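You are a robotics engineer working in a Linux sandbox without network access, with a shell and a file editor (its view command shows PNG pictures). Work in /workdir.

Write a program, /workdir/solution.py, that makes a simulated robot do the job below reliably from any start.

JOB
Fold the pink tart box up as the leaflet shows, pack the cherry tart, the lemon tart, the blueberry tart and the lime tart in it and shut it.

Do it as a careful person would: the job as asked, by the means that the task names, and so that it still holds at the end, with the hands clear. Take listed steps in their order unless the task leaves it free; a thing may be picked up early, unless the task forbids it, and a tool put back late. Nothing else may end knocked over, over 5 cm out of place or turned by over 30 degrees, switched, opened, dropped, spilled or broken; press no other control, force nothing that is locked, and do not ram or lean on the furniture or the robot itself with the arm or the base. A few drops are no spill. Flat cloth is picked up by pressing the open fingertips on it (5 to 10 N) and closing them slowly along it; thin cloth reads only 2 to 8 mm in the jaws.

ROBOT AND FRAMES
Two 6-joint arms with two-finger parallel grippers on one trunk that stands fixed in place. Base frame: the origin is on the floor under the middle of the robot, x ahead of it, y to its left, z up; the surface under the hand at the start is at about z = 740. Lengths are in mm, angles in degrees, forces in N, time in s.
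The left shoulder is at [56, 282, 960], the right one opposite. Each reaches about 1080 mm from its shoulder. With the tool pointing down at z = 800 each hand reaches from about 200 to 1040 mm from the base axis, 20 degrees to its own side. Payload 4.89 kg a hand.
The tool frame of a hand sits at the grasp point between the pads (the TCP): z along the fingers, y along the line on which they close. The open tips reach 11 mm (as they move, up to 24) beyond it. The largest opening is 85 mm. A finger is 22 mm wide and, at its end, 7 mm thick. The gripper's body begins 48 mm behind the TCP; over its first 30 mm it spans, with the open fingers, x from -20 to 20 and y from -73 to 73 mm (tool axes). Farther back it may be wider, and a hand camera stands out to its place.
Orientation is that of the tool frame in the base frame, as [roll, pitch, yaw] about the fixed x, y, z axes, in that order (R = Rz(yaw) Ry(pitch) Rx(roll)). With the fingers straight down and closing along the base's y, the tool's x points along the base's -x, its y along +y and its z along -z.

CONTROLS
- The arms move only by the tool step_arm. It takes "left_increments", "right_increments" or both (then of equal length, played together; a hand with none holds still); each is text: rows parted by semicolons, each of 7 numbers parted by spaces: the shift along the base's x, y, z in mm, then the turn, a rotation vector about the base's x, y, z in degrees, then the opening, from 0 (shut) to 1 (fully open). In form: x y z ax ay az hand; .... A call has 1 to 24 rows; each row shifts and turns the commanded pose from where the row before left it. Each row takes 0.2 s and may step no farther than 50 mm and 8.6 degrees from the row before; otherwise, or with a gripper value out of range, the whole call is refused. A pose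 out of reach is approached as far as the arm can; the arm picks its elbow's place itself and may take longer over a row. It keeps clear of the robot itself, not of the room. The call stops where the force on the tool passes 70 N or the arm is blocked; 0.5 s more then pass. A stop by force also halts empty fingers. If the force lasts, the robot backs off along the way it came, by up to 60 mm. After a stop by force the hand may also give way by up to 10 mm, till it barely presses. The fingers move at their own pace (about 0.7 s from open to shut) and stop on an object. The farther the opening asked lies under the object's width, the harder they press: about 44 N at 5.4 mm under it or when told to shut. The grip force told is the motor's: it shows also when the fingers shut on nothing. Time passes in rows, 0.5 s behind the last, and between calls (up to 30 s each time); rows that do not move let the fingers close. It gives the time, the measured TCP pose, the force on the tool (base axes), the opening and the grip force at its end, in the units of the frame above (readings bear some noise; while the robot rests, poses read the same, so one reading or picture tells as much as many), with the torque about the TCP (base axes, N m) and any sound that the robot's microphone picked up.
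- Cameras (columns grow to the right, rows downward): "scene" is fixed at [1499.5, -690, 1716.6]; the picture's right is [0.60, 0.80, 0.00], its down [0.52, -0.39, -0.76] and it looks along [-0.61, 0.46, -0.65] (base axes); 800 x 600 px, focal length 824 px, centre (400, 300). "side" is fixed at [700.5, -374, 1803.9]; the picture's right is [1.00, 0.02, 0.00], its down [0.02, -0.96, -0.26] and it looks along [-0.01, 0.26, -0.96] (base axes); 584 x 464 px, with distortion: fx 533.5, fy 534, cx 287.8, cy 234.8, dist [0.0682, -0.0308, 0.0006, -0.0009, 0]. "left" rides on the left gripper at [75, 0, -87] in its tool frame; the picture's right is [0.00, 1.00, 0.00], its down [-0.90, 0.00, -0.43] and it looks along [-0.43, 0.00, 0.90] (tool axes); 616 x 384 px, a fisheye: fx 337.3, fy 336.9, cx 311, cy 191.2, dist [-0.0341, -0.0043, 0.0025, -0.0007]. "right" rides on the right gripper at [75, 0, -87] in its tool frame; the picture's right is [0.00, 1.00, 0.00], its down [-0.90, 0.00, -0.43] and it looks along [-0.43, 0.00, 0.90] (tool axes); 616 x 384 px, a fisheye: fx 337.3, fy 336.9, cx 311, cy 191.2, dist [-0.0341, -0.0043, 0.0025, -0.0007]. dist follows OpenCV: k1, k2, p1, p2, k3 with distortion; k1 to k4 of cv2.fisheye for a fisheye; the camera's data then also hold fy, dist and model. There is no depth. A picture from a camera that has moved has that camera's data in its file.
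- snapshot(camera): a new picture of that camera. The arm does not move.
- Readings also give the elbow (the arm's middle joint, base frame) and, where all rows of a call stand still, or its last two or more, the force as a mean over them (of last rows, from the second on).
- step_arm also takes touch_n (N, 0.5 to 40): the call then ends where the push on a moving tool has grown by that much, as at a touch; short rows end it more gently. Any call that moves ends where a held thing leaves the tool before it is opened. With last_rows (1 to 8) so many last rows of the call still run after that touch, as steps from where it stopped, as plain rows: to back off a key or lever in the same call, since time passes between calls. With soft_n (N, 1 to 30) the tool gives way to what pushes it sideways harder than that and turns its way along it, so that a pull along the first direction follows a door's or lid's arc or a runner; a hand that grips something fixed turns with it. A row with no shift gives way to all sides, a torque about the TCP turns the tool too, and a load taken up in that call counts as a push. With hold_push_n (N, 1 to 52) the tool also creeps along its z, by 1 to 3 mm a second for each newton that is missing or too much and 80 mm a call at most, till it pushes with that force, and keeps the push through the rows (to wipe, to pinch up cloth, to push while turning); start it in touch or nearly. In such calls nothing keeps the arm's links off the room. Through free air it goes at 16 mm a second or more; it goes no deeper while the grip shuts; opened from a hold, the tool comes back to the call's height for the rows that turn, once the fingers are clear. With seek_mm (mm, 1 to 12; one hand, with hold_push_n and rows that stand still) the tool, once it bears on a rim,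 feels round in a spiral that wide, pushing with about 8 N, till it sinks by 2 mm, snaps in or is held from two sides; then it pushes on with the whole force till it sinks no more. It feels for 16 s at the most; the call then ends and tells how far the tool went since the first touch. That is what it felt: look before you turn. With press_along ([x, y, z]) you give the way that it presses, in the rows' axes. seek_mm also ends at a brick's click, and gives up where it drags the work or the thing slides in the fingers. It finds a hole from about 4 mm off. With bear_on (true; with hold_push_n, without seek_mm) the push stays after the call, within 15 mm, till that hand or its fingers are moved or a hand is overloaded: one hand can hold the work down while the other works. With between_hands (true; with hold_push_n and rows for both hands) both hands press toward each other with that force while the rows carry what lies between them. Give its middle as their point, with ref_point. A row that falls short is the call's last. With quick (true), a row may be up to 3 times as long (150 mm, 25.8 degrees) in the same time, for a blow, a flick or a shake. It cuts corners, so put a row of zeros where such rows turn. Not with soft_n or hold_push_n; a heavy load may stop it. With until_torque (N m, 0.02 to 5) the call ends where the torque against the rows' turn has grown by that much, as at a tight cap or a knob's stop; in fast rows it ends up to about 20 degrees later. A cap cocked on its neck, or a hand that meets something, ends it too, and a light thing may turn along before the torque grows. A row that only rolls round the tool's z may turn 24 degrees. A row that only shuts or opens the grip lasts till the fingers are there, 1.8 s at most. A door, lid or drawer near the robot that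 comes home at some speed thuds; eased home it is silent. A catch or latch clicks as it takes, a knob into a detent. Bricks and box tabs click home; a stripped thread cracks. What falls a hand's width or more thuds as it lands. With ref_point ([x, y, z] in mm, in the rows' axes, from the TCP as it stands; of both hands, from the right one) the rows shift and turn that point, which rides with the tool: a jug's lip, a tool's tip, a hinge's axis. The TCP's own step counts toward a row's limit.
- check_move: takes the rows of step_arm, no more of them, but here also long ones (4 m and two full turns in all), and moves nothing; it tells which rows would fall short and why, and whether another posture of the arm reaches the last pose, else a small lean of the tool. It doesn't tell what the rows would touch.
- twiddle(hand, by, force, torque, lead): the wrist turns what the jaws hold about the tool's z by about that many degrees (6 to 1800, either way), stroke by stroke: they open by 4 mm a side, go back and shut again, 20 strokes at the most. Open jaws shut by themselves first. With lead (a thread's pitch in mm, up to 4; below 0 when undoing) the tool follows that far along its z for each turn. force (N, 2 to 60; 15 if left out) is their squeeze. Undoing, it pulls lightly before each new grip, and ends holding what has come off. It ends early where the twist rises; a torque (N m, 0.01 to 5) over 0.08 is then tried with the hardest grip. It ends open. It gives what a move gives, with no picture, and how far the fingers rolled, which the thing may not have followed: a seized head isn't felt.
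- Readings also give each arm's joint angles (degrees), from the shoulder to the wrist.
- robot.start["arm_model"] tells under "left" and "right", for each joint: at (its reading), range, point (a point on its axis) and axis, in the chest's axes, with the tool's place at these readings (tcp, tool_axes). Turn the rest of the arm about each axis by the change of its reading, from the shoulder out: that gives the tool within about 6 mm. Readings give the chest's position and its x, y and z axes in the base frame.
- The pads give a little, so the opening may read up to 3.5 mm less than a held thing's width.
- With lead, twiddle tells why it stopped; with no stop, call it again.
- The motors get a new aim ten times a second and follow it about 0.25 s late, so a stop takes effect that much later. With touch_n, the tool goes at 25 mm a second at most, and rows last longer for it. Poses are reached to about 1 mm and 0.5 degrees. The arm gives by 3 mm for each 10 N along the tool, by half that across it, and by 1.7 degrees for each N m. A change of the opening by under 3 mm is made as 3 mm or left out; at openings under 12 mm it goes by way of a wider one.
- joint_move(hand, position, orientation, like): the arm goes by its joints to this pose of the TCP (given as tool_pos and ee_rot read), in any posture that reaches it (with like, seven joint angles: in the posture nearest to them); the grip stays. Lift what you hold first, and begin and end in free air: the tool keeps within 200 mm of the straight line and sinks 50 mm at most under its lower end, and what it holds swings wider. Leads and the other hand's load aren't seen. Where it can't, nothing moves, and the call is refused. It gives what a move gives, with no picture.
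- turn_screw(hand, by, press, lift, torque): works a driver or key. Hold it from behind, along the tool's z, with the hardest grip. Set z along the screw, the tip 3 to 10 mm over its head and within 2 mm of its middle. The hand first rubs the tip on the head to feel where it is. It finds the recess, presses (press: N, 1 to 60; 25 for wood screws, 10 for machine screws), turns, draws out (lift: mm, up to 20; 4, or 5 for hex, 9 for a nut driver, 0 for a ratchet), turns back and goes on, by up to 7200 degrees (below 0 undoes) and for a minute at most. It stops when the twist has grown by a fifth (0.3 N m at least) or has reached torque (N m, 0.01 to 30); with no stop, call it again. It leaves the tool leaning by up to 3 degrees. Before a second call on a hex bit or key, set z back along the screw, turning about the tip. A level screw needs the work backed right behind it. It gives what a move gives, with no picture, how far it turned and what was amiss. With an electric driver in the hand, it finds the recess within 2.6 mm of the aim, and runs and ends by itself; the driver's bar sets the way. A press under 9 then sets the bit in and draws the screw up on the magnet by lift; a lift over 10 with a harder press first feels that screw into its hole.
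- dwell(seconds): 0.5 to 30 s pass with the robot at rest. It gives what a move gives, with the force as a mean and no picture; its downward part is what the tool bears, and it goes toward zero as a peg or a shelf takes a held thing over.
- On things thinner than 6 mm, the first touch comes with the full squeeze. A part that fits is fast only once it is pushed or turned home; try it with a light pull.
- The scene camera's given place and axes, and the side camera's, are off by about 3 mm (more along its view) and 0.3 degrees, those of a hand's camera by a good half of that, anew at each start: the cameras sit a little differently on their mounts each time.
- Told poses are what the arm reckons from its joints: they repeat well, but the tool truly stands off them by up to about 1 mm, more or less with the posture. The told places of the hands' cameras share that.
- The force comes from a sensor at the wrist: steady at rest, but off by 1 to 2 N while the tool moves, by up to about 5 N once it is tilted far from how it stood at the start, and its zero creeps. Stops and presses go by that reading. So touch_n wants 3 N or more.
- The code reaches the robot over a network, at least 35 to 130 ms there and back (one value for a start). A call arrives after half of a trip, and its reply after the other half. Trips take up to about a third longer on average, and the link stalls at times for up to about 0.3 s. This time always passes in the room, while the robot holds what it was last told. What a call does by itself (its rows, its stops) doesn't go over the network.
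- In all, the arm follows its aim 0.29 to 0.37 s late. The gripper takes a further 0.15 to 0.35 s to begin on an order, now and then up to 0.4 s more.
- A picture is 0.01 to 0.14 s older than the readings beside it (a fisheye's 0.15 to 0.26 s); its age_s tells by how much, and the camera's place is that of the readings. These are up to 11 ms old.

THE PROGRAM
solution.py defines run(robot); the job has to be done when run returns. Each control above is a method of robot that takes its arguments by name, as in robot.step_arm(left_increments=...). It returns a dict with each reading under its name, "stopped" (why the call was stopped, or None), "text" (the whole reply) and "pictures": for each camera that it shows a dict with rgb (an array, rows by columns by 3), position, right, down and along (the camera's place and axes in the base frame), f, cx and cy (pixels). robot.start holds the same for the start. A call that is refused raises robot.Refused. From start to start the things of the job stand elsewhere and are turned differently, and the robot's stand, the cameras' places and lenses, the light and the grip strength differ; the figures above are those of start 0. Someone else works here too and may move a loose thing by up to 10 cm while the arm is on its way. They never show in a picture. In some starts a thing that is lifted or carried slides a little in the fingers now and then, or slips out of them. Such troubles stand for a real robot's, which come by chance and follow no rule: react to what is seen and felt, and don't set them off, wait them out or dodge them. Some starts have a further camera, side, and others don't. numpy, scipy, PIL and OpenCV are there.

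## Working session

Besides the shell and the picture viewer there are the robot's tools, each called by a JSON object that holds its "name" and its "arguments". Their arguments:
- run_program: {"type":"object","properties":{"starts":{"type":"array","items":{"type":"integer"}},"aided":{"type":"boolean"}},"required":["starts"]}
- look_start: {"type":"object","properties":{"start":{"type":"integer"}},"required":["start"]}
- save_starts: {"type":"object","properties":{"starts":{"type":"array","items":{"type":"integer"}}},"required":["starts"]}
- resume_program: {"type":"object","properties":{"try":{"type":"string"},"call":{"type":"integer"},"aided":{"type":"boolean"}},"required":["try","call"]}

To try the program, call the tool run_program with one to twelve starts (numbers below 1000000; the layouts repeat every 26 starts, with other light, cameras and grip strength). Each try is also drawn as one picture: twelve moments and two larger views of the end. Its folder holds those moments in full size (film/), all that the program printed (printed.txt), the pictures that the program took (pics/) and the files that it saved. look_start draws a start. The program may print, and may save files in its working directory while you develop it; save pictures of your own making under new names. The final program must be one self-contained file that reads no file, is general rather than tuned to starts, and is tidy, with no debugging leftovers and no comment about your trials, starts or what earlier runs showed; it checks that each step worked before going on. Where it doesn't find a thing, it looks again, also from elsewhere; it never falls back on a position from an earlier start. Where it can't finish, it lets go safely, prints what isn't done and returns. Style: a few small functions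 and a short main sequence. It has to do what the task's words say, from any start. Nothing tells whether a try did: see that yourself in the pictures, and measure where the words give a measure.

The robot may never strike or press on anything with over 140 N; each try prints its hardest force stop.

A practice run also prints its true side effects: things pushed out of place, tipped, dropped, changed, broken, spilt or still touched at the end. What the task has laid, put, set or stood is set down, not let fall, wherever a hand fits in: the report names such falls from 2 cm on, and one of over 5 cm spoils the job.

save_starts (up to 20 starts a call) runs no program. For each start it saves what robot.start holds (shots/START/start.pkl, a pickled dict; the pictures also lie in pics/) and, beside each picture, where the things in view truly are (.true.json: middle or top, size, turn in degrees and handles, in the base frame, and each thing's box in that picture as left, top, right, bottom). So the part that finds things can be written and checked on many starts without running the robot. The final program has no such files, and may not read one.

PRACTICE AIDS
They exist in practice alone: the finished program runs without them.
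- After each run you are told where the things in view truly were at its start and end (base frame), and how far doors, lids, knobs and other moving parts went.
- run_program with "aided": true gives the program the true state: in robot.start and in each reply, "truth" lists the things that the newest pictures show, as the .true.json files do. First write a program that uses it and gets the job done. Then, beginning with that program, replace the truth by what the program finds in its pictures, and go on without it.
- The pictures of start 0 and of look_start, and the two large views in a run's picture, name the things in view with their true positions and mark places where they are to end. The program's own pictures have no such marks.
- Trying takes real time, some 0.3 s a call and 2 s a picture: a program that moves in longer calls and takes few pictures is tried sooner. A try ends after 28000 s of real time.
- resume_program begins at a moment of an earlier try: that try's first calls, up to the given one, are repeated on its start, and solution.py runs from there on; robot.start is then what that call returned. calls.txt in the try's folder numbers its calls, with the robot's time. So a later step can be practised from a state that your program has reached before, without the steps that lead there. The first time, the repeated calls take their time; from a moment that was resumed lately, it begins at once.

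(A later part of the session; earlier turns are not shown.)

{"name": "run_program", "arguments": {"starts": [312,313,314,315,316,317,318,319,320,321,322,323]}}

```text
start 312: the program ran to its end; ended at 1370 s after 635 calls; force stops 0; side effects: none; picture: runs/108_start312/film.png
truly, at the start (base frame, mm): pink tart box middle [637.0, 1.0, 741.0], turned -105.0 degrees; cherry tart middle [314.0, -185.0, 750.0], turned 106.0 degrees; pink tart box inside top [639.0, 0.0, 743.0], turned -105.0 degrees; lemon tart middle [431.0, -176.0, 750.0], turned -176.0 degrees; blueberry tart middle [1084.0, 146.0, 750.0], turned -41.0 degrees; lime tart middle [950.0, 133.0, 750.0], turned 46.0 degrees; box leaflet middle [665.0, 276.0, 873.0], turned -2.0 degrees; pink tart box left front ear middle [556.0, 133.0, 741.0], turned to -0.0 degrees (shut 90.0, open 0.0); pink tart box right back ear middle [717.0, -131.0, 741.0], turned to 0.0 degrees (shut 90.0, open 0.0); pink tart box right side middle [609.0, -103.0, 741.0], turned to -0.0 degrees (shut 90.0, open 0.0); pink tart box inner wall middle [473.0, 45.0, 741.0], turned to -0.0 degrees (shut 90.0, open 0.0); pink tart box wall top middle [501.0, 37.0, 741.0], turned to -0.0 degrees (shut 90.0, open 0.0); pink tart box front wall middle [529.0, 30.0, 741.0], turned to -0.0 degrees (shut 90.0, open 0.0); pink tart box left side middle [665.0, 104.0, 741.0], turned to -0.0 degrees (shut 90.0, open 0.0); pink tart box right lid wing middle [827.0, -150.0, 741.0], turned to 0.0 degrees (shut 90.0, open 0.0); pink tart box back wall middle [745.0, -28.0, 741.0], turned to -0.0 degrees (shut 90.0, open 0.0)
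truly, at the end (base frame, mm): pink tart box middle [519.0, -75.0, 741.0], turned -98.0 degrees; cherry tart middle [481.0, -106.0, 753.0], turned -168.0 degrees; pink tart box inside top [521.0, -75.0, 743.0], turned -98.0 degrees; lemon tart middle [548.0, -115.0, 753.0], turned 108.0 degrees; blueberry tart middle [558.0, -49.0, 753.0], turned -39.0 degrees; lime tart middle [496.0, -42.0, 753.0], turned -52.0 degrees
truly, parts that move: pink tart box left front ear turns from 90 (shut) to 0 (open) degrees: -0 at the start, -20 to 151.1 on the way, 89.6 at the end; pink tart box right back ear turns from 90 (shut) to 0 (open) degrees: 0 at the start, -20.1 to 172 on the way, 89.6 at the end; pink tart box right side turns from 90 (shut) to 0 (open) degrees: -0 at the start, -0 to 144.2 on the way, 89.5 at the end; pink tart box inner wall turns from 90 (shut) to 0 (open) degrees: -0 at the start, -0 to 108.6 on the way, 88.1 at the end; pink tart box wall top turns from 90 (shut) to 0 (open) degrees: -0 at the start, -0 to 98.6 on the way, 91.1 at the end; pink tart box front wall turns from 90 (shut) to 0 (open) degrees: -0 at the start, -0 to 92.9 on the way, 89.4 at the end; pink tart box left side turns from 90 (shut) to 0 (open) degrees: -0 at the start, -0 to 144.1 on the way, 89.5 at the end; pink tart box right lid wing turns from 90 (shut) to 0 (open) degrees: 0 at the start, 0 to 172 on the way, 90.4 at the end

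start 313: the program ran to its end; ended at 1139 s after 521 calls; force stops 0; side effects: none; picture: runs/108_start313/film.png
truly, at the start (base frame, mm): pink tart box middle [567.0, -3.0, 741.0], turned -97.0 degrees; cherry tart middle [314.0, 158.0, 750.0], turned 75.0 degrees; pink tart box inside top [568.0, -4.0, 743.0], turned -97.0 degrees; lemon tart middle [271.0, -53.0, 750.0], turned 168.0 degrees; blueberry tart middle [968.0, 156.0, 750.0], turned -60.0 degrees; lime tart middle [1049.0, -115.0, 750.0], turned -170.0 degrees; box leaflet middle [695.0, 262.0, 873.0], turned -4.0 degrees; pink tart box right back ear middle [664.0, -124.0, 741.0], turned to 0.0 degrees (shut 90.0, open 0.0); pink tart box right lid wing middle [775.0, -128.0, 741.0], turned to 0.0 degrees (shut 90.0, open 0.0); pink tart box left front ear middle [469.0, 117.0, 741.0], turned to -0.0 degrees (shut 90.0, open 0.0); pink tart box left side middle [580.0, 103.0, 741.0], turned to -0.0 degrees (shut 90.0, open 0.0); pink tart box right side middle [553.0, -110.0, 741.0], turned to -0.0 degrees (shut 90.0, open 0.0); pink tart box left back ear middle [691.0, 89.0, 741.0], turned to 0.0 degrees (shut 90.0, open 0.0); pink tart box lid middle [784.0, -31.0, 741.0], turned to 0.0 degrees (shut 90.0, open 0.0); pink tart box back wall middle [678.0, -18.0, 741.0], turned to -0.0 degrees (shut 90.0, open 0.0); pink tart box front wall middle [455.0, 11.0, 741.0], turned to -0.0 degrees (shut 90.0, open 0.0)
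truly, at the end (base frame, mm): pink tart box middle [515.0, -101.0, 741.0], turned -102.0 degrees; cherry tart middle [480.0, -127.0, 753.0], turned 45.0 degrees; pink tart box inside top [517.0, -101.0, 743.0], turned -102.0 degrees; lemon tart middle [545.0, -143.0, 753.0], turned 52.0 degrees; blueberry tart middle [557.0, -75.0, 753.0], turned -61.0 degrees; lime tart middle [493.0, -63.0, 753.0], turned 113.0 degrees
truly, parts that move: pink tart box right back ear turns from 90 (shut) to 0 (open) degrees: 0 at the start, -19.6 to 172 on the way, 89.6 at the end; pink tart box right lid wing turns from 90 (shut) to 0 (open) degrees: 0 at the start, 0 to 172 on the way, 90.7 at the end; pink tart box left front ear turns from 90 (shut) to 0 (open) degrees: -0 at the start, -18.7 to 149.6 on the way, 89.6 at the end; pink tart box left side turns from 90 (shut) to 0 (open) degrees: -0 at the start, -0 to 143.6 on the way, 89.5 at the end; pink tart box right side turns from 90 (shut) to 0 (open) degrees: -0 at the start, -0 to 144 on the way, 89.5 at the end; pink tart box left back ear turns from 90 (shut) to 0 (open) degrees: 0 at the start, -18.7 to 172 on the way, 89.7 at the end; pink tart box lid turns from 90 (shut) to 0 (open) degrees: 0 at the start, -0.8 to 92.5 on the way, 92.5 at the end; pink tart box back wall turns from 90 (shut) to 0 (open) degrees: -0 at the start, -2.7 to 90.5 on the way, 89.8 at the end
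stage_tarts: a finger came down on something at the blueberry tart
stage_tarts: a finger came down on something at the blueberry tart

start 314: the program ran to its end; ended at 1311 s after 582 calls; force stops 0; side effects: none; picture: runs/108_start314/film.png
truly, at the start (base frame, mm): pink tart box middle [592.0, 70.0, 741.0], turned -107.0 degrees; cherry tart middle [319.0, -51.0, 750.0], turned -27.0 degrees; pink tart box inside top [593.0, 69.0, 743.0], turned -107.0 degrees; lemon tart middle [338.0, 148.0, 750.0], turned 166.0 degrees; blueberry tart middle [1049.0, 67.0, 750.0], turned 10.0 degrees; lime tart middle [955.0, -98.0, 750.0], turned 75.0 degrees; pink tart box right back ear middle [666.0, -66.0, 741.0], turned to 0.0 degrees (shut 90.0, open 0.0); pink tart box right side middle [560.0, -33.0, 741.0], turned to -0.0 degrees (shut 90.0, open 0.0); box leaflet middle [717.0, 309.0, 873.0], turned -5.0 degrees; pink tart box right lid wing middle [775.0, -89.0, 741.0], turned to 0.0 degrees (shut 90.0, open 0.0); pink tart box back wall middle [699.0, 36.0, 741.0], turned to -0.0 degrees (shut 90.0, open 0.0); pink tart box right front ear middle [452.0, 1.0, 741.0], turned to -0.0 degrees (shut 90.0, open 0.0); pink tart box left front ear middle [516.0, 205.0, 741.0], turned to -0.0 degrees (shut 90.0, open 0.0); pink tart box lid middle [801.0, 5.0, 741.0], turned to 0.0 degrees (shut 90.0, open 0.0); pink tart box left side middle [623.0, 172.0, 741.0], turned to -0.0 degrees (shut 90.0, open 0.0); pink tart box front wall middle [484.0, 103.0, 741.0], turned to -0.0 degrees (shut 90.0, open 0.0)
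truly, at the end (base frame, mm): pink tart box middle [526.0, -70.0, 741.0], turned -99.0 degrees; cherry tart middle [493.0, -96.0, 753.0], turned -45.0 degrees; pink tart box inside top [528.0, -70.0, 743.0], turned -99.0 degrees; lemon tart middle [557.0, -110.0, 753.0], turned 50.0 degrees; blueberry tart middle [567.0, -42.0, 753.0], turned 28.0 degrees; lime tart middle [502.0, -33.0, 753.0], turned 1.0 degrees
truly, parts that move: pink tart box right back ear turns from 90 (shut) to 0 (open) degrees: 0 at the start, -18.5 to 172 on the way, 89.6 at the end; pink tart box right side turns from 90 (shut) to 0 (open) degrees: -0 at the start, -0 to 143.5 on the way, 89.5 at the end; pink tart box right lid wing turns from 90 (shut) to 0 (open) degrees: 0 at the start, 0 to 172 on the way, 90.3 at the end; pink tart box back wall turns from 90 (shut) to 0 (open) degrees: -0 at the start, -3 to 90.5 on the way, 90 at the end; pink tart box right front ear turns from 90 (shut) to 0 (open) degrees: -0 at the start, -18.5 to 147.7 on the way, 89.6 at the end; pink tart box left front ear turns from 90 (shut) to 0 (open) degrees: -0 at the start, -18 to 149.4 on the way, 89.6 at the end; pink tart box lid turns from 90 (shut) to 0 (open) degrees: 0 at the start, -0.8 to 92.4 on the way, 92.4 at the end; pink tart box left side turns from 90 (shut) to 0 (open) degrees: -0 at the start, -0 to 143.3 on the way, 89.5 at the end

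start 315: the program ran to its end; ended at 1189 s after 541 calls; force stops 0; side effects: none; picture: runs/108_start315/film.png
truly, at the start (base frame, mm): pink tart box middle [662.0, -115.0, 741.0], turned -90.0 degrees; cherry tart middle [282.0, -240.0, 750.0], turned 147.0 degrees; pink tart box inside top [663.0, -115.0, 743.0], turned -90.0 degrees; lemon tart middle [390.0, 33.0, 750.0], turned -28.0 degrees; blueberry tart middle [1029.0, -3.0, 750.0], turned 82.0 degrees; lime tart middle [858.0, -297.0, 750.0], turned 180.0 degrees; box leaflet middle [693.0, 159.0, 873.0], turned 7.0 degrees; pink tart box right front ear middle [549.0, -222.0, 741.0], turned to -0.0 degrees (shut 90.0, open 0.0); pink tart box right side middle [662.0, -222.0, 741.0], turned to -0.0 degrees (shut 90.0, open 0.0); pink tart box inner wall middle [492.0, -115.0, 741.0], turned to -0.0 degrees (shut 90.0, open 0.0); pink tart box wall top middle [520.0, -115.0, 741.0], turned to -0.0 degrees (shut 90.0, open 0.0); pink tart box front wall middle [549.0, -115.0, 741.0], turned to -0.0 degrees (shut 90.0, open 0.0); pink tart box left front ear middle [549.0, -8.0, 741.0], turned to -0.0 degrees (shut 90.0, open 0.0); pink tart box left side middle [662.0, -7.0, 741.0], turned to -0.0 degrees (shut 90.0, open 0.0); pink tart box right back ear middle [773.0, -222.0, 741.0], turned to 0.0 degrees (shut 90.0, open 0.0); pink tart box left back ear middle [773.0, -8.0, 741.0], turned to 0.0 degrees (shut 90.0, open 0.0)
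truly, at the end (base frame, mm): pink tart box middle [506.0, -199.0, 741.0], turned -104.0 degrees; cherry tart middle [470.0, -221.0, 753.0], turned -156.0 degrees; pink tart box inside top [507.0, -199.0, 743.0], turned -104.0 degrees; lemon tart middle [533.0, -241.0, 753.0], turned -142.0 degrees; blueberry tart middle [548.0, -175.0, 753.0], turned 32.0 degrees; lime tart middle [484.0, -160.0, 753.0], turned 110.0 degrees; pink tart box right side middle [486.0, -278.0, 767.0], turned to 89.5 degrees (shut 90.0, open 0.0); pink tart box right lid wing middle [489.0, -274.0, 769.0], turned to 90.1 degrees (shut 90.0, open 0.0)
truly, parts that move: pink tart box right front ear turns from 90 (shut) to 0 (open) degrees: -0 at the start, -18.5 to 148.6 on the way, 89.6 at the end; pink tart box right side turns from 90 (shut) to 0 (open) degrees: -0 at the start, -0 to 143.5 on the way, 89.5 at the end; pink tart box inner wall turns from 90 (shut) to 0 (open) degrees: -0 at the start, -0 to 108.7 on the way, 88.4 at the end; pink tart box wall top turns from 90 (shut) to 0 (open) degrees: -0 at the start, -0 to 96.7 on the way, 90.8 at the end; pink tart box front wall turns from 90 (shut) to 0 (open) degrees: -0 at the start, -0 to 94.6 on the way, 89.4 at the end; pink tart box left front ear turns from 90 (shut) to 0 (open) degrees: -0 at the start, -18.1 to 149.3 on the way, 89.6 at the end; pink tart box left side turns from 90 (shut) to 0 (open) degrees: -0 at the start, -0 to 143.3 on the way, 89.5 at the end; pink tart box right back ear turns from 90 (shut) to 0 (open) degrees: 0 at the start, -18.4 to 172 on the way, 89.7 at the end

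start 316: the program ran to its end; ended at 1050 s after 473 calls; force stops 0; side effects: none; picture: runs/108_start316/film.png
truly, at the start (base frame, mm): pink tart box middle [664.0, -200.0, 741.0], turned -151.0 degrees; cherry tart middle [475.0, -4.0, 750.0], turned -36.0 degrees; pink tart box inside top [665.0, -201.0, 743.0], turned -151.0 degrees; lemon tart middle [608.0, 134.0, 750.0], turned -156.0 degrees; blueberry tart middle [907.0, -573.0, 750.0], turned 43.0 degrees; lime tart middle [1055.0, -454.0, 750.0], turned -42.0 degrees; pink tart box right lid wing middle [689.0, -441.0, 741.0], turned to 0.0 degrees (shut 90.0, open 0.0); pink tart box right back ear middle [626.0, -350.0, 741.0], turned to 0.0 degrees (shut 90.0, open 0.0); pink tart box lid middle [771.0, -391.0, 741.0], turned to 0.0 degrees (shut 90.0, open 0.0); pink tart box back wall middle [719.0, -298.0, 741.0], turned to -0.0 degrees (shut 90.0, open 0.0); pink tart box right side middle [571.0, -252.0, 741.0], turned to -0.0 degrees (shut 90.0, open 0.0); pink tart box lid flap middle [822.0, -480.0, 741.0], turned to 0.0 degrees (shut 90.0, open 0.0); pink tart box inner wall middle [581.0, -52.0, 741.0], turned to -0.0 degrees (shut 90.0, open 0.0); pink tart box wall top middle [595.0, -77.0, 741.0], turned to -0.0 degrees (shut 90.0, open 0.0); pink tart box left lid wing middle [858.0, -346.0, 741.0], turned to 0.0 degrees (shut 90.0, open 0.0); pink tart box front wall middle [609.0, -102.0, 741.0], turned to -0.0 degrees (shut 90.0, open 0.0)
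truly, at the end (base frame, mm): pink tart box middle [504.0, -91.0, 741.0], turned -115.0 degrees; cherry tart middle [462.0, -111.0, 753.0], turned -53.0 degrees; pink tart box inside top [506.0, -92.0, 743.0], turned -115.0 degrees; lemon tart middle [523.0, -139.0, 753.0], turned 71.0 degrees; blueberry tart middle [551.0, -79.0, 753.0], turned 72.0 degrees; lime tart middle [490.0, -51.0, 753.0], turned 70.0 degrees
truly, parts that move: pink tart box right lid wing turns from 90 (shut) to 0 (open) degrees: 0 at the start, 0 to 172 on the way, 90.5 at the end; pink tart box right back ear turns from 90 (shut) to 0 (open) degrees: 0 at the start, -16.4 to 172 on the way, 89.6 at the end; pink tart box lid turns from 90 (shut) to 0 (open) degrees: 0 at the start, -0.8 to 92.3 on the way, 92.3 at the end; pink tart box back wall turns from 90 (shut) to 0 (open) degrees: -0 at the start, -3.7 to 90.5 on the way, 90 at the end; pink tart box right side turns from 90 (shut) to 0 (open) degrees: -0 at the start, -0 to 142.6 on the way, 89.5 at the end; pink tart box lid flap turns from 90 (shut) to 0 (open) degrees: 0 at the start, 0 to 110.6 on the way, 87.8 at the end; pink tart box inner wall turns from 90 (shut) to 0 (open) degrees: -0 at the start, -0 to 109 on the way, 88.8 at the end; pink tart box wall top turns from 90 (shut) to 0 (open) degrees: -0 at the start, -0 to 97.9 on the way, 90.4 at the end

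start 317: the program ran to its end; ended at 1512 s after 748 calls; force stops 0; side effects: none; picture: runs/108_start317/film.png
truly, at the start (base frame, mm): pink tart box middle [701.0, 146.0, 741.0], turned -68.0 degrees; cherry tart middle [384.0, 10.0, 750.0], turned 21.0 degrees; pink tart box inside top [702.0, 146.0, 743.0], turned -68.0 degrees; lemon tart middle [301.0, 205.0, 750.0], turned -130.0 degrees; blueberry tart middle [994.0, -18.0, 750.0], turned 160.0 degrees; lime tart middle [1085.0, 153.0, 750.0], turned 54.0 degrees; box leaflet middle [605.0, 405.0, 873.0], turned 2.0 degrees; pink tart box left front ear middle [556.0, 203.0, 741.0], turned to -0.0 degrees (shut 90.0, open 0.0); pink tart box left side middle [661.0, 245.0, 741.0], turned to -0.0 degrees (shut 90.0, open 0.0); pink tart box right front ear middle [637.0, 4.0, 741.0], turned to -0.0 degrees (shut 90.0, open 0.0); pink tart box front wall middle [597.0, 104.0, 741.0], turned to -0.0 degrees (shut 90.0, open 0.0); pink tart box wall top middle [570.0, 93.0, 741.0], turned to -0.0 degrees (shut 90.0, open 0.0); pink tart box inner wall middle [543.0, 82.0, 741.0], turned to -0.0 degrees (shut 90.0, open 0.0); pink tart box left back ear middle [764.0, 287.0, 741.0], turned to 0.0 degrees (shut 90.0, open 0.0); pink tart box right side middle [741.0, 46.0, 741.0], turned to -0.0 degrees (shut 90.0, open 0.0); pink tart box back wall middle [805.0, 188.0, 741.0], turned to -0.0 degrees (shut 90.0, open 0.0)
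truly, at the end (base frame, mm): pink tart box middle [511.0, 28.0, 741.0], turned -98.0 degrees; cherry tart middle [478.0, 3.0, 753.0], turned -74.0 degrees; pink tart box inside top [513.0, 27.0, 743.0], turned -98.0 degrees; lemon tart middle [541.0, -9.0, 753.0], turned 89.0 degrees; blueberry tart middle [549.0, 56.0, 753.0], turned -158.0 degrees; lime tart middle [484.0, 67.0, 753.0], turned 112.0 degrees; box leaflet middle [607.0, 423.0, 873.0], turned 3.0 degrees
truly, parts that move: pink tart box left front ear turns from 90 (shut) to 0 (open) degrees: -0 at the start, -19.2 to 146.4 on the way, 89.6 at the end; pink tart box left side turns from 90 (shut) to 0 (open) degrees: -0 at the start, -0 to 143.9 on the way, 89.5 at the end; pink tart box right front ear turns from 90 (shut) to 0 (open) degrees: -0 at the start, -16.8 to 148.8 on the way, 89.6 at the end; pink tart box front wall turns from 90 (shut) to 0 (open) degrees: -0 at the start, -0 to 93.8 on the way, 89.4 at the end; pink tart box wall top turns from 90 (shut) to 0 (open) degrees: -0 at the start, -0 to 98 on the way, 91.6 at the end; pink tart box inner wall turns from 90 (shut) to 0 (open) degrees: -0 at the start, -0 to 109 on the way, 87.6 at the end; pink tart box left back ear turns from 90 (shut) to 0 (open) degrees: 0 at the start, -19.2 to 172 on the way, 89.6 at the end; pink tart box right side turns from 90 (shut) to 0 (open) degrees: -0 at the start, -0 to 142.8 on the way, 89.5 at the end

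start 318: the program ran to its end; ended at 1056 s after 470 calls; force stops 0; side effects: none; picture: runs/108_start318/film.png
truly, at the start (base frame, mm): pink tart box middle [586.0, -33.0, 741.0], turned -117.0 degrees; cherry tart middle [281.0, -49.0, 750.0], turned 22.0 degrees; pink tart box inside top [588.0, -34.0, 743.0], turned -117.0 degrees; lemon tart middle [292.0, 71.0, 750.0], turned 115.0 degrees; blueberry tart middle [1065.0, -126.0, 750.0], turned -10.0 degrees; lime tart middle [859.0, 52.0, 750.0], turned 89.0 degrees; box leaflet middle [771.0, 243.0, 873.0], turned 2.0 degrees; pink tart box right lid wing middle [740.0, -221.0, 741.0], turned to 0.0 degrees (shut 90.0, open 0.0); pink tart box right back ear middle [637.0, -179.0, 741.0], turned to 0.0 degrees (shut 90.0, open 0.0); pink tart box lid middle [781.0, -134.0, 741.0], turned to 0.0 degrees (shut 90.0, open 0.0); pink tart box lid flap middle [872.0, -180.0, 741.0], turned to 0.0 degrees (shut 90.0, open 0.0); pink tart box left front ear middle [535.0, 114.0, 741.0], turned to -0.0 degrees (shut 90.0, open 0.0); pink tart box left side middle [636.0, 62.0, 741.0], turned to -0.0 degrees (shut 90.0, open 0.0); pink tart box back wall middle [686.0, -84.0, 741.0], turned to -0.0 degrees (shut 90.0, open 0.0); pink tart box right side middle [537.0, -128.0, 741.0], turned to -0.0 degrees (shut 90.0, open 0.0); pink tart box left back ear middle [735.0, 11.0, 741.0], turned to 0.0 degrees (shut 90.0, open 0.0)
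truly, at the end (base frame, mm): pink tart box middle [519.0, -98.0, 741.0], turned -99.0 degrees; cherry tart middle [483.0, -125.0, 753.0], turned 0.0 degrees; pink tart box inside top [521.0, -98.0, 743.0], turned -99.0 degrees; lemon tart middle [548.0, -138.0, 753.0], turned -2.0 degrees; blueberry tart middle [555.0, -73.0, 753.0], turned 12.0 degrees; lime tart middle [494.0, -63.0, 753.0], turned 1.0 degrees
truly, parts that move: pink tart box right lid wing turns from 90 (shut) to 0 (open) degrees: 0 at the start, 0 to 172 on the way, 90.4 at the end; pink tart box right back ear turns from 90 (shut) to 0 (open) degrees: 0 at the start, -19.2 to 172 on the way, 89.6 at the end; pink tart box lid turns from 90 (shut) to 0 (open) degrees: 0 at the start, -1 to 92.3 on the way, 92.3 at the end; pink tart box lid flap turns from 90 (shut) to 0 (open) degrees: 0 at the start, 0 to 110.2 on the way, 87.8 at the end; pink tart box left front ear turns from 90 (shut) to 0 (open) degrees: -0 at the start, -17.9 to 150.8 on the way, 89.6 at the end; pink tart box left side turns from 90 (shut) to 0 (open) degrees: -0 at the start, -0 to 143.2 on the way, 89.5 at the end; pink tart box back wall turns from 90 (shut) to 0 (open) degrees: -0 at the start, -2.5 to 90.5 on the way, 90 at the end; pink tart box right side turns from 90 (shut) to 0 (open) degrees: -0 at the start, -0 to 143.8 on the way, 89.5 at the end

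start 319: the program ran to its end; ended at 1100 s after 491 calls; force stops 0; side effects: none; picture: runs/108_start319/film.png
truly, at the start (base frame, mm): pink tart box middle [533.0, -99.0, 741.0], turned -114.0 degrees; cherry tart middle [297.0, -127.0, 750.0], turned -81.0 degrees; pink tart box inside top [534.0, -99.0, 743.0], turned -114.0 degrees; lemon tart middle [257.0, 47.0, 750.0], turned 19.0 degrees; blueberry tart middle [951.0, 54.0, 750.0], turned -175.0 degrees; lime tart middle [956.0, -110.0, 750.0], turned 21.0 degrees; box leaflet middle [731.0, 272.0, 873.0], turned -3.0 degrees; pink tart box right lid wing middle [697.0, -277.0, 741.0], turned to 0.0 degrees (shut 90.0, open 0.0); pink tart box right back ear middle [591.0, -242.0, 741.0], turned to 0.0 degrees (shut 90.0, open 0.0); pink tart box lid middle [733.0, -188.0, 741.0], turned to -0.0 degrees (shut 90.0, open 0.0); pink tart box left side middle [576.0, -1.0, 741.0], turned to -0.0 degrees (shut 90.0, open 0.0); pink tart box lid flap middle [827.0, -229.0, 741.0], turned to 0.0 degrees (shut 90.0, open 0.0); pink tart box back wall middle [635.0, -144.0, 741.0], turned to -0.0 degrees (shut 90.0, open 0.0); pink tart box right side middle [489.0, -196.0, 741.0], turned to -0.0 degrees (shut 90.0, open 0.0); pink tart box left back ear middle [678.0, -46.0, 741.0], turned to 0.0 degrees (shut 90.0, open 0.0); pink tart box left front ear middle [474.0, 45.0, 741.0], turned to -0.0 degrees (shut 90.0, open 0.0)
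truly, at the end (base frame, mm): pink tart box middle [517.0, -76.0, 741.0], turned -99.0 degrees; cherry tart middle [480.0, -102.0, 753.0], turned 175.0 degrees; pink tart box inside top [519.0, -77.0, 743.0], turned -99.0 degrees; lemon tart middle [548.0, -115.0, 753.0], turned -101.0 degrees; blueberry tart middle [557.0, -50.0, 753.0], turned -168.0 degrees; lime tart middle [492.0, -39.0, 753.0], turned -44.0 degrees
truly, parts that move: pink tart box right lid wing turns from 90 (shut) to 0 (open) degrees: 0 at the start, 0 to 172 on the way, 90.3 at the end; pink tart box right back ear turns from 90 (shut) to 0 (open) degrees: 0 at the start, -20 to 172 on the way, 89.6 at the end; pink tart box lid turns from 90 (shut) to 0 (open) degrees: -0 at the start, -0.8 to 92.4 on the way, 92.4 at the end; pink tart box left side turns from 90 (shut) to 0 (open) degrees: -0 at the start, -0 to 143.4 on the way, 89.5 at the end; pink tart box lid flap turns from 90 (shut) to 0 (open) degrees: 0 at the start, 0 to 108.2 on the way, 87.8 at the end; pink tart box back wall turns from 90 (shut) to 0 (open) degrees: -0 at the start, -1.4 to 90.5 on the way, 89.9 at the end; pink tart box right side turns from 90 (shut) to 0 (open) degrees: -0 at the start, -0 to 144.1 on the way, 89.5 at the end; pink tart box left back ear turns from 90 (shut) to 0 (open) degrees: 0 at the start, -18.4 to 172 on the way, 89.7 at the end

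start 320: the program ran to its end; ended at 1092 s after 485 calls; force stops 0; side effects: none; picture: runs/108_start320/film.png
truly, at the start (base frame, mm): pink tart box middle [625.0, 3.0, 741.0], turned -84.0 degrees; cherry tart middle [357.0, -78.0, 750.0], turned 143.0 degrees; pink tart box inside top [627.0, 3.0, 743.0], turned -84.0 degrees; lemon tart middle [302.0, 70.0, 750.0], turned 177.0 degrees; blueberry tart middle [930.0, -156.0, 750.0], turned -33.0 degrees; lime tart middle [1037.0, -68.0, 750.0], turned -44.0 degrees; box leaflet middle [598.0, 262.0, 873.0], turned -3.0 degrees; pink tart box left side middle [614.0, 110.0, 741.0], turned to -0.0 degrees (shut 90.0, open 0.0); pink tart box right side middle [636.0, -104.0, 741.0], turned to -0.0 degrees (shut 90.0, open 0.0); pink tart box left back ear middle [725.0, 121.0, 741.0], turned to 0.0 degrees (shut 90.0, open 0.0); pink tart box right front ear middle [524.0, -115.0, 741.0], turned to -0.0 degrees (shut 90.0, open 0.0); pink tart box left front ear middle [502.0, 98.0, 741.0], turned to -0.0 degrees (shut 90.0, open 0.0); pink tart box right back ear middle [747.0, -92.0, 741.0], turned to 0.0 degrees (shut 90.0, open 0.0); pink tart box left lid wing middle [836.0, 123.0, 741.0], turned to 0.0 degrees (shut 90.0, open 0.0); pink tart box back wall middle [737.0, 15.0, 741.0], turned to -0.0 degrees (shut 90.0, open 0.0); pink tart box front wall middle [513.0, -9.0, 741.0], turned to -0.0 degrees (shut 90.0, open 0.0)
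truly, at the end (base frame, mm): pink tart box middle [521.0, -109.0, 741.0], turned -101.0 degrees; cherry tart middle [486.0, -134.0, 753.0], turned 131.0 degrees; pink tart box inside top [523.0, -109.0, 743.0], turned -101.0 degrees; lemon tart middle [551.0, -146.0, 753.0], turned 60.0 degrees; blueberry tart middle [564.0, -81.0, 753.0], turned -18.0 degrees; lime tart middle [497.0, -68.0, 753.0], turned -122.0 degrees; box leaflet middle [598.0, 262.0, 873.0], turned -3.0 degrees
truly, parts that move: pink tart box left side turns from 90 (shut) to 0 (open) degrees: -0 at the start, -0 to 143.5 on the way, 89.5 at the end; pink tart box right side turns from 90 (shut) to 0 (open) degrees: -0 at the start, -0 to 143.6 on the way, 89.5 at the end; pink tart box left back ear turns from 90 (shut) to 0 (open) degrees: 0 at the start, -18.3 to 172 on the way, 89.6 at the end; pink tart box right front ear turns from 90 (shut) to 0 (open) degrees: -0 at the start, -18.6 to 149.7 on the way, 89.6 at the end; pink tart box left front ear turns from 90 (shut) to 0 (open) degrees: -0 at the start, -18.3 to 147.6 on the way, 89.6 at the end; pink tart box right back ear turns from 90 (shut) to 0 (open) degrees: 0 at the start, -18.6 to 172 on the way, 89.6 at the end; pink tart box left lid wing turns from 90 (shut) to 0 (open) degrees: 0 at the start, 0 to 172 on the way, 92.9 at the end; pink tart box back wall turns from 90 (shut) to 0 (open) degrees: -0 at the start, -3.1 to 90.5 on the way, 89.4 at the end

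start 321: the program ran to its end; ended at 1229 s after 545 calls; force stops 0; side effects: none; picture: runs/108_start321/film.png
truly, at the start (base frame, mm): pink tart box middle [734.0, -64.0, 741.0], turned 80.0 degrees; cherry tart middle [329.0, -234.0, 750.0], turned 66.0 degrees; pink tart box inside top [733.0, -64.0, 743.0], turned 80.0 degrees; lemon tart middle [322.0, -42.0, 750.0], turned 95.0 degrees; blueberry tart middle [988.0, -97.0, 750.0], turned -119.0 degrees; lime tart middle [962.0, 112.0, 750.0], turned -120.0 degrees; box leaflet middle [603.0, 204.0, 873.0], turned -8.0 degrees; pink tart box left back ear middle [605.0, -149.0, 741.0], turned to 0.0 degrees (shut 90.0, open 0.0); pink tart box left side middle [715.0, -170.0, 741.0], turned to -0.0 degrees (shut 90.0, open 0.0); pink tart box left lid wing middle [498.0, -119.0, 741.0], turned to 0.0 degrees (shut 90.0, open 0.0); pink tart box right lid wing middle [533.0, 72.0, 741.0], turned to 0.0 degrees (shut 90.0, open 0.0); pink tart box left front ear middle [825.0, -190.0, 741.0], turned to -0.0 degrees (shut 90.0, open 0.0); pink tart box back wall middle [624.0, -44.0, 741.0], turned to -0.0 degrees (shut 90.0, open 0.0); pink tart box right back ear middle [644.0, 61.0, 741.0], turned to 0.0 degrees (shut 90.0, open 0.0); pink tart box lid middle [519.0, -24.0, 741.0], turned to 0.0 degrees (shut 90.0, open 0.0); pink tart box lid flap middle [418.0, -6.0, 741.0], turned to 0.0 degrees (shut 90.0, open 0.0)
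truly, at the end (base frame, mm): pink tart box middle [502.0, -137.0, 741.0], turned -107.0 degrees; cherry tart middle [463.0, -158.0, 753.0], turned 56.0 degrees; pink tart box inside top [504.0, -137.0, 743.0], turned -107.0 degrees; lemon tart middle [529.0, -183.0, 753.0], turned -21.0 degrees; blueberry tart middle [547.0, -114.0, 753.0], turned -147.0 degrees; lime tart middle [484.0, -94.0, 753.0], turned 147.0 degrees
truly, parts that move: pink tart box left back ear turns from 90 (shut) to 0 (open) degrees: 0 at the start, -17.3 to 172 on the way, 90 at the end; pink tart box left side turns from 90 (shut) to 0 (open) degrees: -0 at the start, -0 to 143 on the way, 89.5 at the end; pink tart box left lid wing turns from 90 (shut) to 0 (open) degrees: 0 at the start, 0 to 172 on the way, 92.9 at the end; pink tart box right lid wing turns from 90 (shut) to 0 (open) degrees: 0 at the start, 0 to 172 on the way, 90.6 at the end; pink tart box left front ear turns from 90 (shut) to 0 (open) degrees: -0 at the start, -17.3 to 152.1 on the way, 89.6 at the end; pink tart box back wall turns from 90 (shut) to 0 (open) degrees: -0 at the start, -2.9 to 90.5 on the way, 90 at the end; pink tart box right back ear turns from 90 (shut) to 0 (open) degrees: 0 at the start, -19.6 to 172 on the way, 89.6 at the end; pink tart box lid turns from 90 (shut) to 0 (open) degrees: 0 at the start, -0.9 to 92.4 on the way, 92.4 at the end

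start 322: the program ran to its end; ended at 1138 s after 512 calls; force stops 0; side effects: none; picture: runs/108_start322/film.png
truly, at the start (base frame, mm): pink tart box middle [571.0, -4.0, 741.0], turned -95.0 degrees; cherry tart middle [335.0, -106.0, 750.0], turned 70.0 degrees; pink tart box inside top [572.0, -4.0, 743.0], turned -95.0 degrees; lemon tart middle [403.0, 190.0, 750.0], turned 143.0 degrees; blueberry tart middle [987.0, -104.0, 750.0], turned 72.0 degrees; lime tart middle [931.0, 94.0, 750.0], turned -180.0 degrees; box leaflet middle [695.0, 244.0, 873.0], turned 2.0 degrees; pink tart box right back ear middle [673.0, -120.0, 741.0], turned to 0.0 degrees (shut 90.0, open 0.0); pink tart box right side middle [562.0, -111.0, 741.0], turned to -0.0 degrees (shut 90.0, open 0.0); pink tart box right lid wing middle [784.0, -119.0, 741.0], turned to 0.0 degrees (shut 90.0, open 0.0); pink tart box right front ear middle [450.0, -102.0, 741.0], turned to -0.0 degrees (shut 90.0, open 0.0); pink tart box back wall middle [682.0, -13.0, 741.0], turned to -0.0 degrees (shut 90.0, open 0.0); pink tart box left side middle [579.0, 103.0, 741.0], turned to -0.0 degrees (shut 90.0, open 0.0); pink tart box left front ear middle [467.0, 112.0, 741.0], turned to -0.0 degrees (shut 90.0, open 0.0); pink tart box lid middle [789.0, -22.0, 741.0], turned to 0.0 degrees (shut 90.0, open 0.0); pink tart box front wall middle [459.0, 5.0, 741.0], turned to -0.0 degrees (shut 90.0, open 0.0)
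truly, at the end (base frame, mm): pink tart box middle [515.0, -108.0, 741.0], turned -102.0 degrees; cherry tart middle [477.0, -130.0, 753.0], turned 113.0 degrees; pink tart box inside top [516.0, -108.0, 743.0], turned -102.0 degrees; lemon tart middle [540.0, -146.0, 753.0], turned 22.0 degrees; blueberry tart middle [554.0, -82.0, 753.0], turned 81.0 degrees; lime tart middle [490.0, -66.0, 753.0], turned 91.0 degrees
truly, parts that move: pink tart box right back ear turns from 90 (shut) to 0 (open) degrees: 0 at the start, -20.5 to 172 on the way, 89.6 at the end; pink tart box right side turns from 90 (shut) to 0 (open) degrees: -0 at the start, -0 to 144.3 on the way, 89.5 at the end; pink tart box right lid wing turns from 90 (shut) to 0 (open) degrees: 0 at the start, 0 to 172 on the way, 91.6 at the end; pink tart box right front ear turns from 90 (shut) to 0 (open) degrees: -0 at the start, -20.5 to 149.2 on the way, 89.6 at the end; pink tart box back wall turns from 90 (shut) to 0 (open) degrees: -0 at the start, -2.3 to 90.5 on the way, 90 at the end; pink tart box left side turns from 90 (shut) to 0 (open) degrees: -0 at the start, -0 to 143.6 on the way, 89.5 at the end; pink tart box left front ear turns from 90 (shut) to 0 (open) degrees: -0 at the start, -18.7 to 150.3 on the way, 89.6 at the end; pink tart box lid turns from 90 (shut) to 0 (open) degrees: 0 at the start, -0.9 to 92.4 on the way, 92.4 at the end

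start 323: the program ran to its end; ended at 1294 s after 604 calls; force stops 0; side effects: none; picture: runs/108_start323/film.png
truly, at the start (base frame, mm): pink tart box middle [572.0, -110.0, 741.0], turned -110.0 degrees; cherry tart middle [345.0, -201.0, 750.0], turned -22.0 degrees; pink tart box inside top [574.0, -111.0, 743.0], turned -110.0 degrees; lemon tart middle [332.0, 23.0, 750.0], turned -115.0 degrees; blueberry tart middle [962.0, -86.0, 750.0], turned 94.0 degrees; lime tart middle [1008.0, 73.0, 750.0], turned -61.0 degrees; box leaflet middle [687.0, 200.0, 873.0], turned 7.0 degrees; pink tart box right back ear middle [641.0, -249.0, 741.0], turned to 0.0 degrees (shut 90.0, open 0.0); pink tart box right lid wing middle [748.0, -277.0, 741.0], turned to 0.0 degrees (shut 90.0, open 0.0); pink tart box right side middle [536.0, -211.0, 741.0], turned to -0.0 degrees (shut 90.0, open 0.0); pink tart box back wall middle [678.0, -148.0, 741.0], turned to -0.0 degrees (shut 90.0, open 0.0); pink tart box lid middle [778.0, -185.0, 741.0], turned to 0.0 degrees (shut 90.0, open 0.0); pink tart box right front ear middle [430.0, -172.0, 741.0], turned to -0.0 degrees (shut 90.0, open 0.0); pink tart box left back ear middle [714.0, -48.0, 741.0], turned to 0.0 degrees (shut 90.0, open 0.0); pink tart box lid flap middle [874.0, -220.0, 741.0], turned to 0.0 degrees (shut 90.0, open 0.0); pink tart box left lid wing middle [814.0, -95.0, 741.0], turned to 0.0 degrees (shut 90.0, open 0.0)
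truly, at the end (base frame, mm): pink tart box middle [509.0, -171.0, 741.0], turned -99.0 degrees; cherry tart middle [476.0, -197.0, 753.0], turned -27.0 degrees; pink tart box inside top [511.0, -171.0, 743.0], turned -99.0 degrees; lemon tart middle [541.0, -210.0, 753.0], turned 134.0 degrees; blueberry tart middle [552.0, -144.0, 753.0], turned 105.0 degrees; lime tart middle [485.0, -135.0, 753.0], turned 155.0 degrees
truly, parts that move: pink tart box right back ear turns from 90 (shut) to 0 (open) degrees: 0 at the start, -20.3 to 172 on the way, 89.6 at the end; pink tart box right lid wing turns from 90 (shut) to 0 (open) degrees: 0 at the start, 0 to 172 on the way, 90.8 at the end; pink tart box right side turns from 90 (shut) to 0 (open) degrees: -0 at the start, -0 to 144.3 on the way, 89.5 at the end; pink tart box back wall turns from 90 (shut) to 0 (open) degrees: -0 at the start, -2.9 to 90.5 on the way, 90 at the end; pink tart box lid turns from 90 (shut) to 0 (open) degrees: 0 at the start, -1.1 to 92.4 on the way, 92.4 at the end; pink tart box right front ear turns from 90 (shut) to 0 (open) degrees: -0 at the start, -20.3 to 149.1 on the way, 89.6 at the end; pink tart box left back ear turns from 90 (shut) to 0 (open) degrees: 0 at the start, -18.5 to 172 on the way, 89.6 at the end; pink tart box lid flap turns from 90 (shut) to 0 (open) degrees: 0 at the start, 0 to 113.6 on the way, 87.8 at the end
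pack: there is no tart in the jaws
```

```bash
cd /workdir; cat ends.py cs.py; python3 ends.py 108; python3 cs.py 108; ls runs/108_start313 runs/108_start313/pics | head -80
```

```text
import sys,glob,cv2,numpy as np,re,os
ims=[]
for d in sorted(glob.glob('runs/%s_*'%sys.argv[1])):
    im=cv2.imread(sorted(glob.glob(d+'/film/11_*'))[0]); f=im.astype(float); b,g,r=f[...,0],f[...,1],f[...,2]
    m=((r+b-2*g)/(r+g+b+30)>0.08)&(r>150); m=cv2.erode(m.astype(np.uint8),np.ones((9,9)))
    n,lab,st,c=cv2.connectedComponentsWithStats(m); x,y=c[1+st[1:,4].argmax()].astype(int)
    crop=cv2.resize(cv2.getRectSubPix(im,(130,110),(float(x),float(y+5))),(325,275),interpolation=cv2.INTER_CUBIC)
    cv2.putText(crop,d.split('start')[1],(5,20),0,0.7,(255,0,0),2); ims.append(crop)
ims+=[0*ims[0]]*(-len(ims)%4)
cv2.imwrite('ends_%s.png'%sys.argv[1],np.vstack([np.hstack(ims[i:i+4]) for i in range(0,len(ims),4)]))
import sys,glob,numpy as np
for d in sorted(glob.glob('runs/083*')+glob.glob('runs/085*')+glob.glob('runs/092*')+[x for a in sys.argv[1:] for x in glob.glob('runs/%s*'%a)]):
    pr=open(d+'/printed.txt').read() if glob.glob(d+'/printed.txt') else ''
    if 'no tart' not in pr: continue
    L=[l.split() for l in open(d+'/calls.txt')]
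    t=np.array([float(l[1]) for l in L]); dt=np.diff(t,prepend=0); short=[(l[3]=='step_arm' and 1.1<x<1.85) for l,x in zip(L,dt)]
    print(d,pr.strip().replace('\n',' | '))
    i=0
    while i<len(L):
        j=i
        while j<len(L) and short[j]: j+=1
        if j-i>=14: print('  ',L[i][0],' '.join('%s%.1f'%(L[k][3][:2] if L[k][3]!='step_arm' else '',dt[k]) for k in range(i-9,j+2)))
        i=j+1
runs/083_start112 stage_tarts: there is no tart in the jaws
   90 sn0.2 2.0 1.8 1.8 1.8 1.6 1.4 1.4 2.1 1.4 1.4 1.4 1.4 1.4 1.4 1.4 1.4 1.4 1.4 1.4 1.4 1.4 1.4 2.0 1.4
runs/083_start124 pack: there is no tart in the jaws
   514 sn0.1 1.4 1.7 1.8 1.4 1.7 1.2 1.2 3.3 1.2 1.2 1.3 1.2 1.2 1.2 1.3 1.2 1.2 1.2 1.2 1.3 1.2 1.2 1.7 1.2 3.0 dw1.1
runs/083_start131 stage_tarts: there is no tart in the jaws
runs/085_start260 stage_tarts: there is no tart in the jaws
   28 sn0.1 1.6 1.8 1.7 1.5 1.8 1.3 1.3 2.0 1.3 1.3 1.3 1.3 1.3 1.4 1.3 1.3 1.3 1.3 1.3 1.4 1.3 1.3 1.7 1.3 1.6 1.9 dw1.1
runs/085_start266 stage_tarts: there is no tart in the jaws
runs/085_start267 stage_tarts: there is no tart in the jaws
   26 2.2 dw1.0 sn0.1 1.9 1.8 1.7 1.7 2.2 dw2.5 1.4 1.3 1.3 1.3 1.4 1.3 1.3 1.3 1.3 1.4 1.3 1.7 1.5 1.7 1.9 dw1.1
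runs/085_start279 stage_tarts: there is no tart in the jaws
   70 sn0.2 1.6 1.7 1.7 1.3 1.4 1.3 1.3 2.2 1.3 1.3 1.3 1.2 1.3 1.4 1.3 1.2 1.3 1.3 1.2 1.3 1.3 1.3 1.6 1.3 1.5 1.9 dw1.0
runs/092_start286 pack: there is no tart in the jaws
   539 sn0.0 1.2 1.8 1.6 1.3 1.5 1.3 1.3 5.5 1.8 1.2 1.3 1.3 1.3 1.3 1.3 1.3 1.3 1.3 1.2 1.3 1.3 1.3 1.3 1.7 1.1 5.5
runs/092_start291 pack: there is no tart in the jaws
   532 sn0.1 1.2 1.9 1.7 1.8 1.5 1.4 1.3 4.9 1.4 1.3 1.4 1.4 1.3 1.4 1.4 1.4 1.3 1.4 1.4 1.3 1.4 1.4 1.7 1.4 5.0 dw1.1
runs/108_start323 pack: there is no tart in the jaws
   529 sn0.1 1.5 1.7 1.8 1.9 1.7 1.4 1.3 4.2 1.3 1.4 1.3 1.3 1.4 1.3 1.3 1.4 1.3 1.3 1.4 1.3 1.4 1.3 1.7 1.4 5.1 dw1.1
runs/108_start313:
calls.txt
film
film.png
pics
printed.txt
solution.py

runs/108_start313/pics:
000_left.json
000_left.png
000_right.json
000_right.png
000_scene.json
000_scene.png
000_side.json
000_side.png
005_scene.json
005_scene.png
006_left.json
006_left.png
007_right.json
007_right.png
012_right.json
012_right.png
016_right.json
016_right.png
020_right.json
020_right.png
024_right.json
024_right.png
031_right.json
031_right.png
051_right.json
051_right.png
055_right.json
055_right.png
067_right.json
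067_right.png
072_right.json
072_right.png
077_right.json
077_right.png
081_right.json
081_right.png
084_right.json
084_right.png
104_right.json
104_right.png
110_right.json
110_right.png
114_right.json
114_right.png
118_right.json
118_right.png
124_right.json
124_right.png
127_right.json
127_right.png
132_right.json
132_right.png
137_right.json
137_right.png
140_right.json
140_right.png
158_right.json
158_right.png
164_right.json
164_right.png
167_right.json
167_right.png
185_right.json
185_right.png
188_right.json
188_right.png
194_left.json
194_left.png
211_right.json
211_right.png
214_right.json
```

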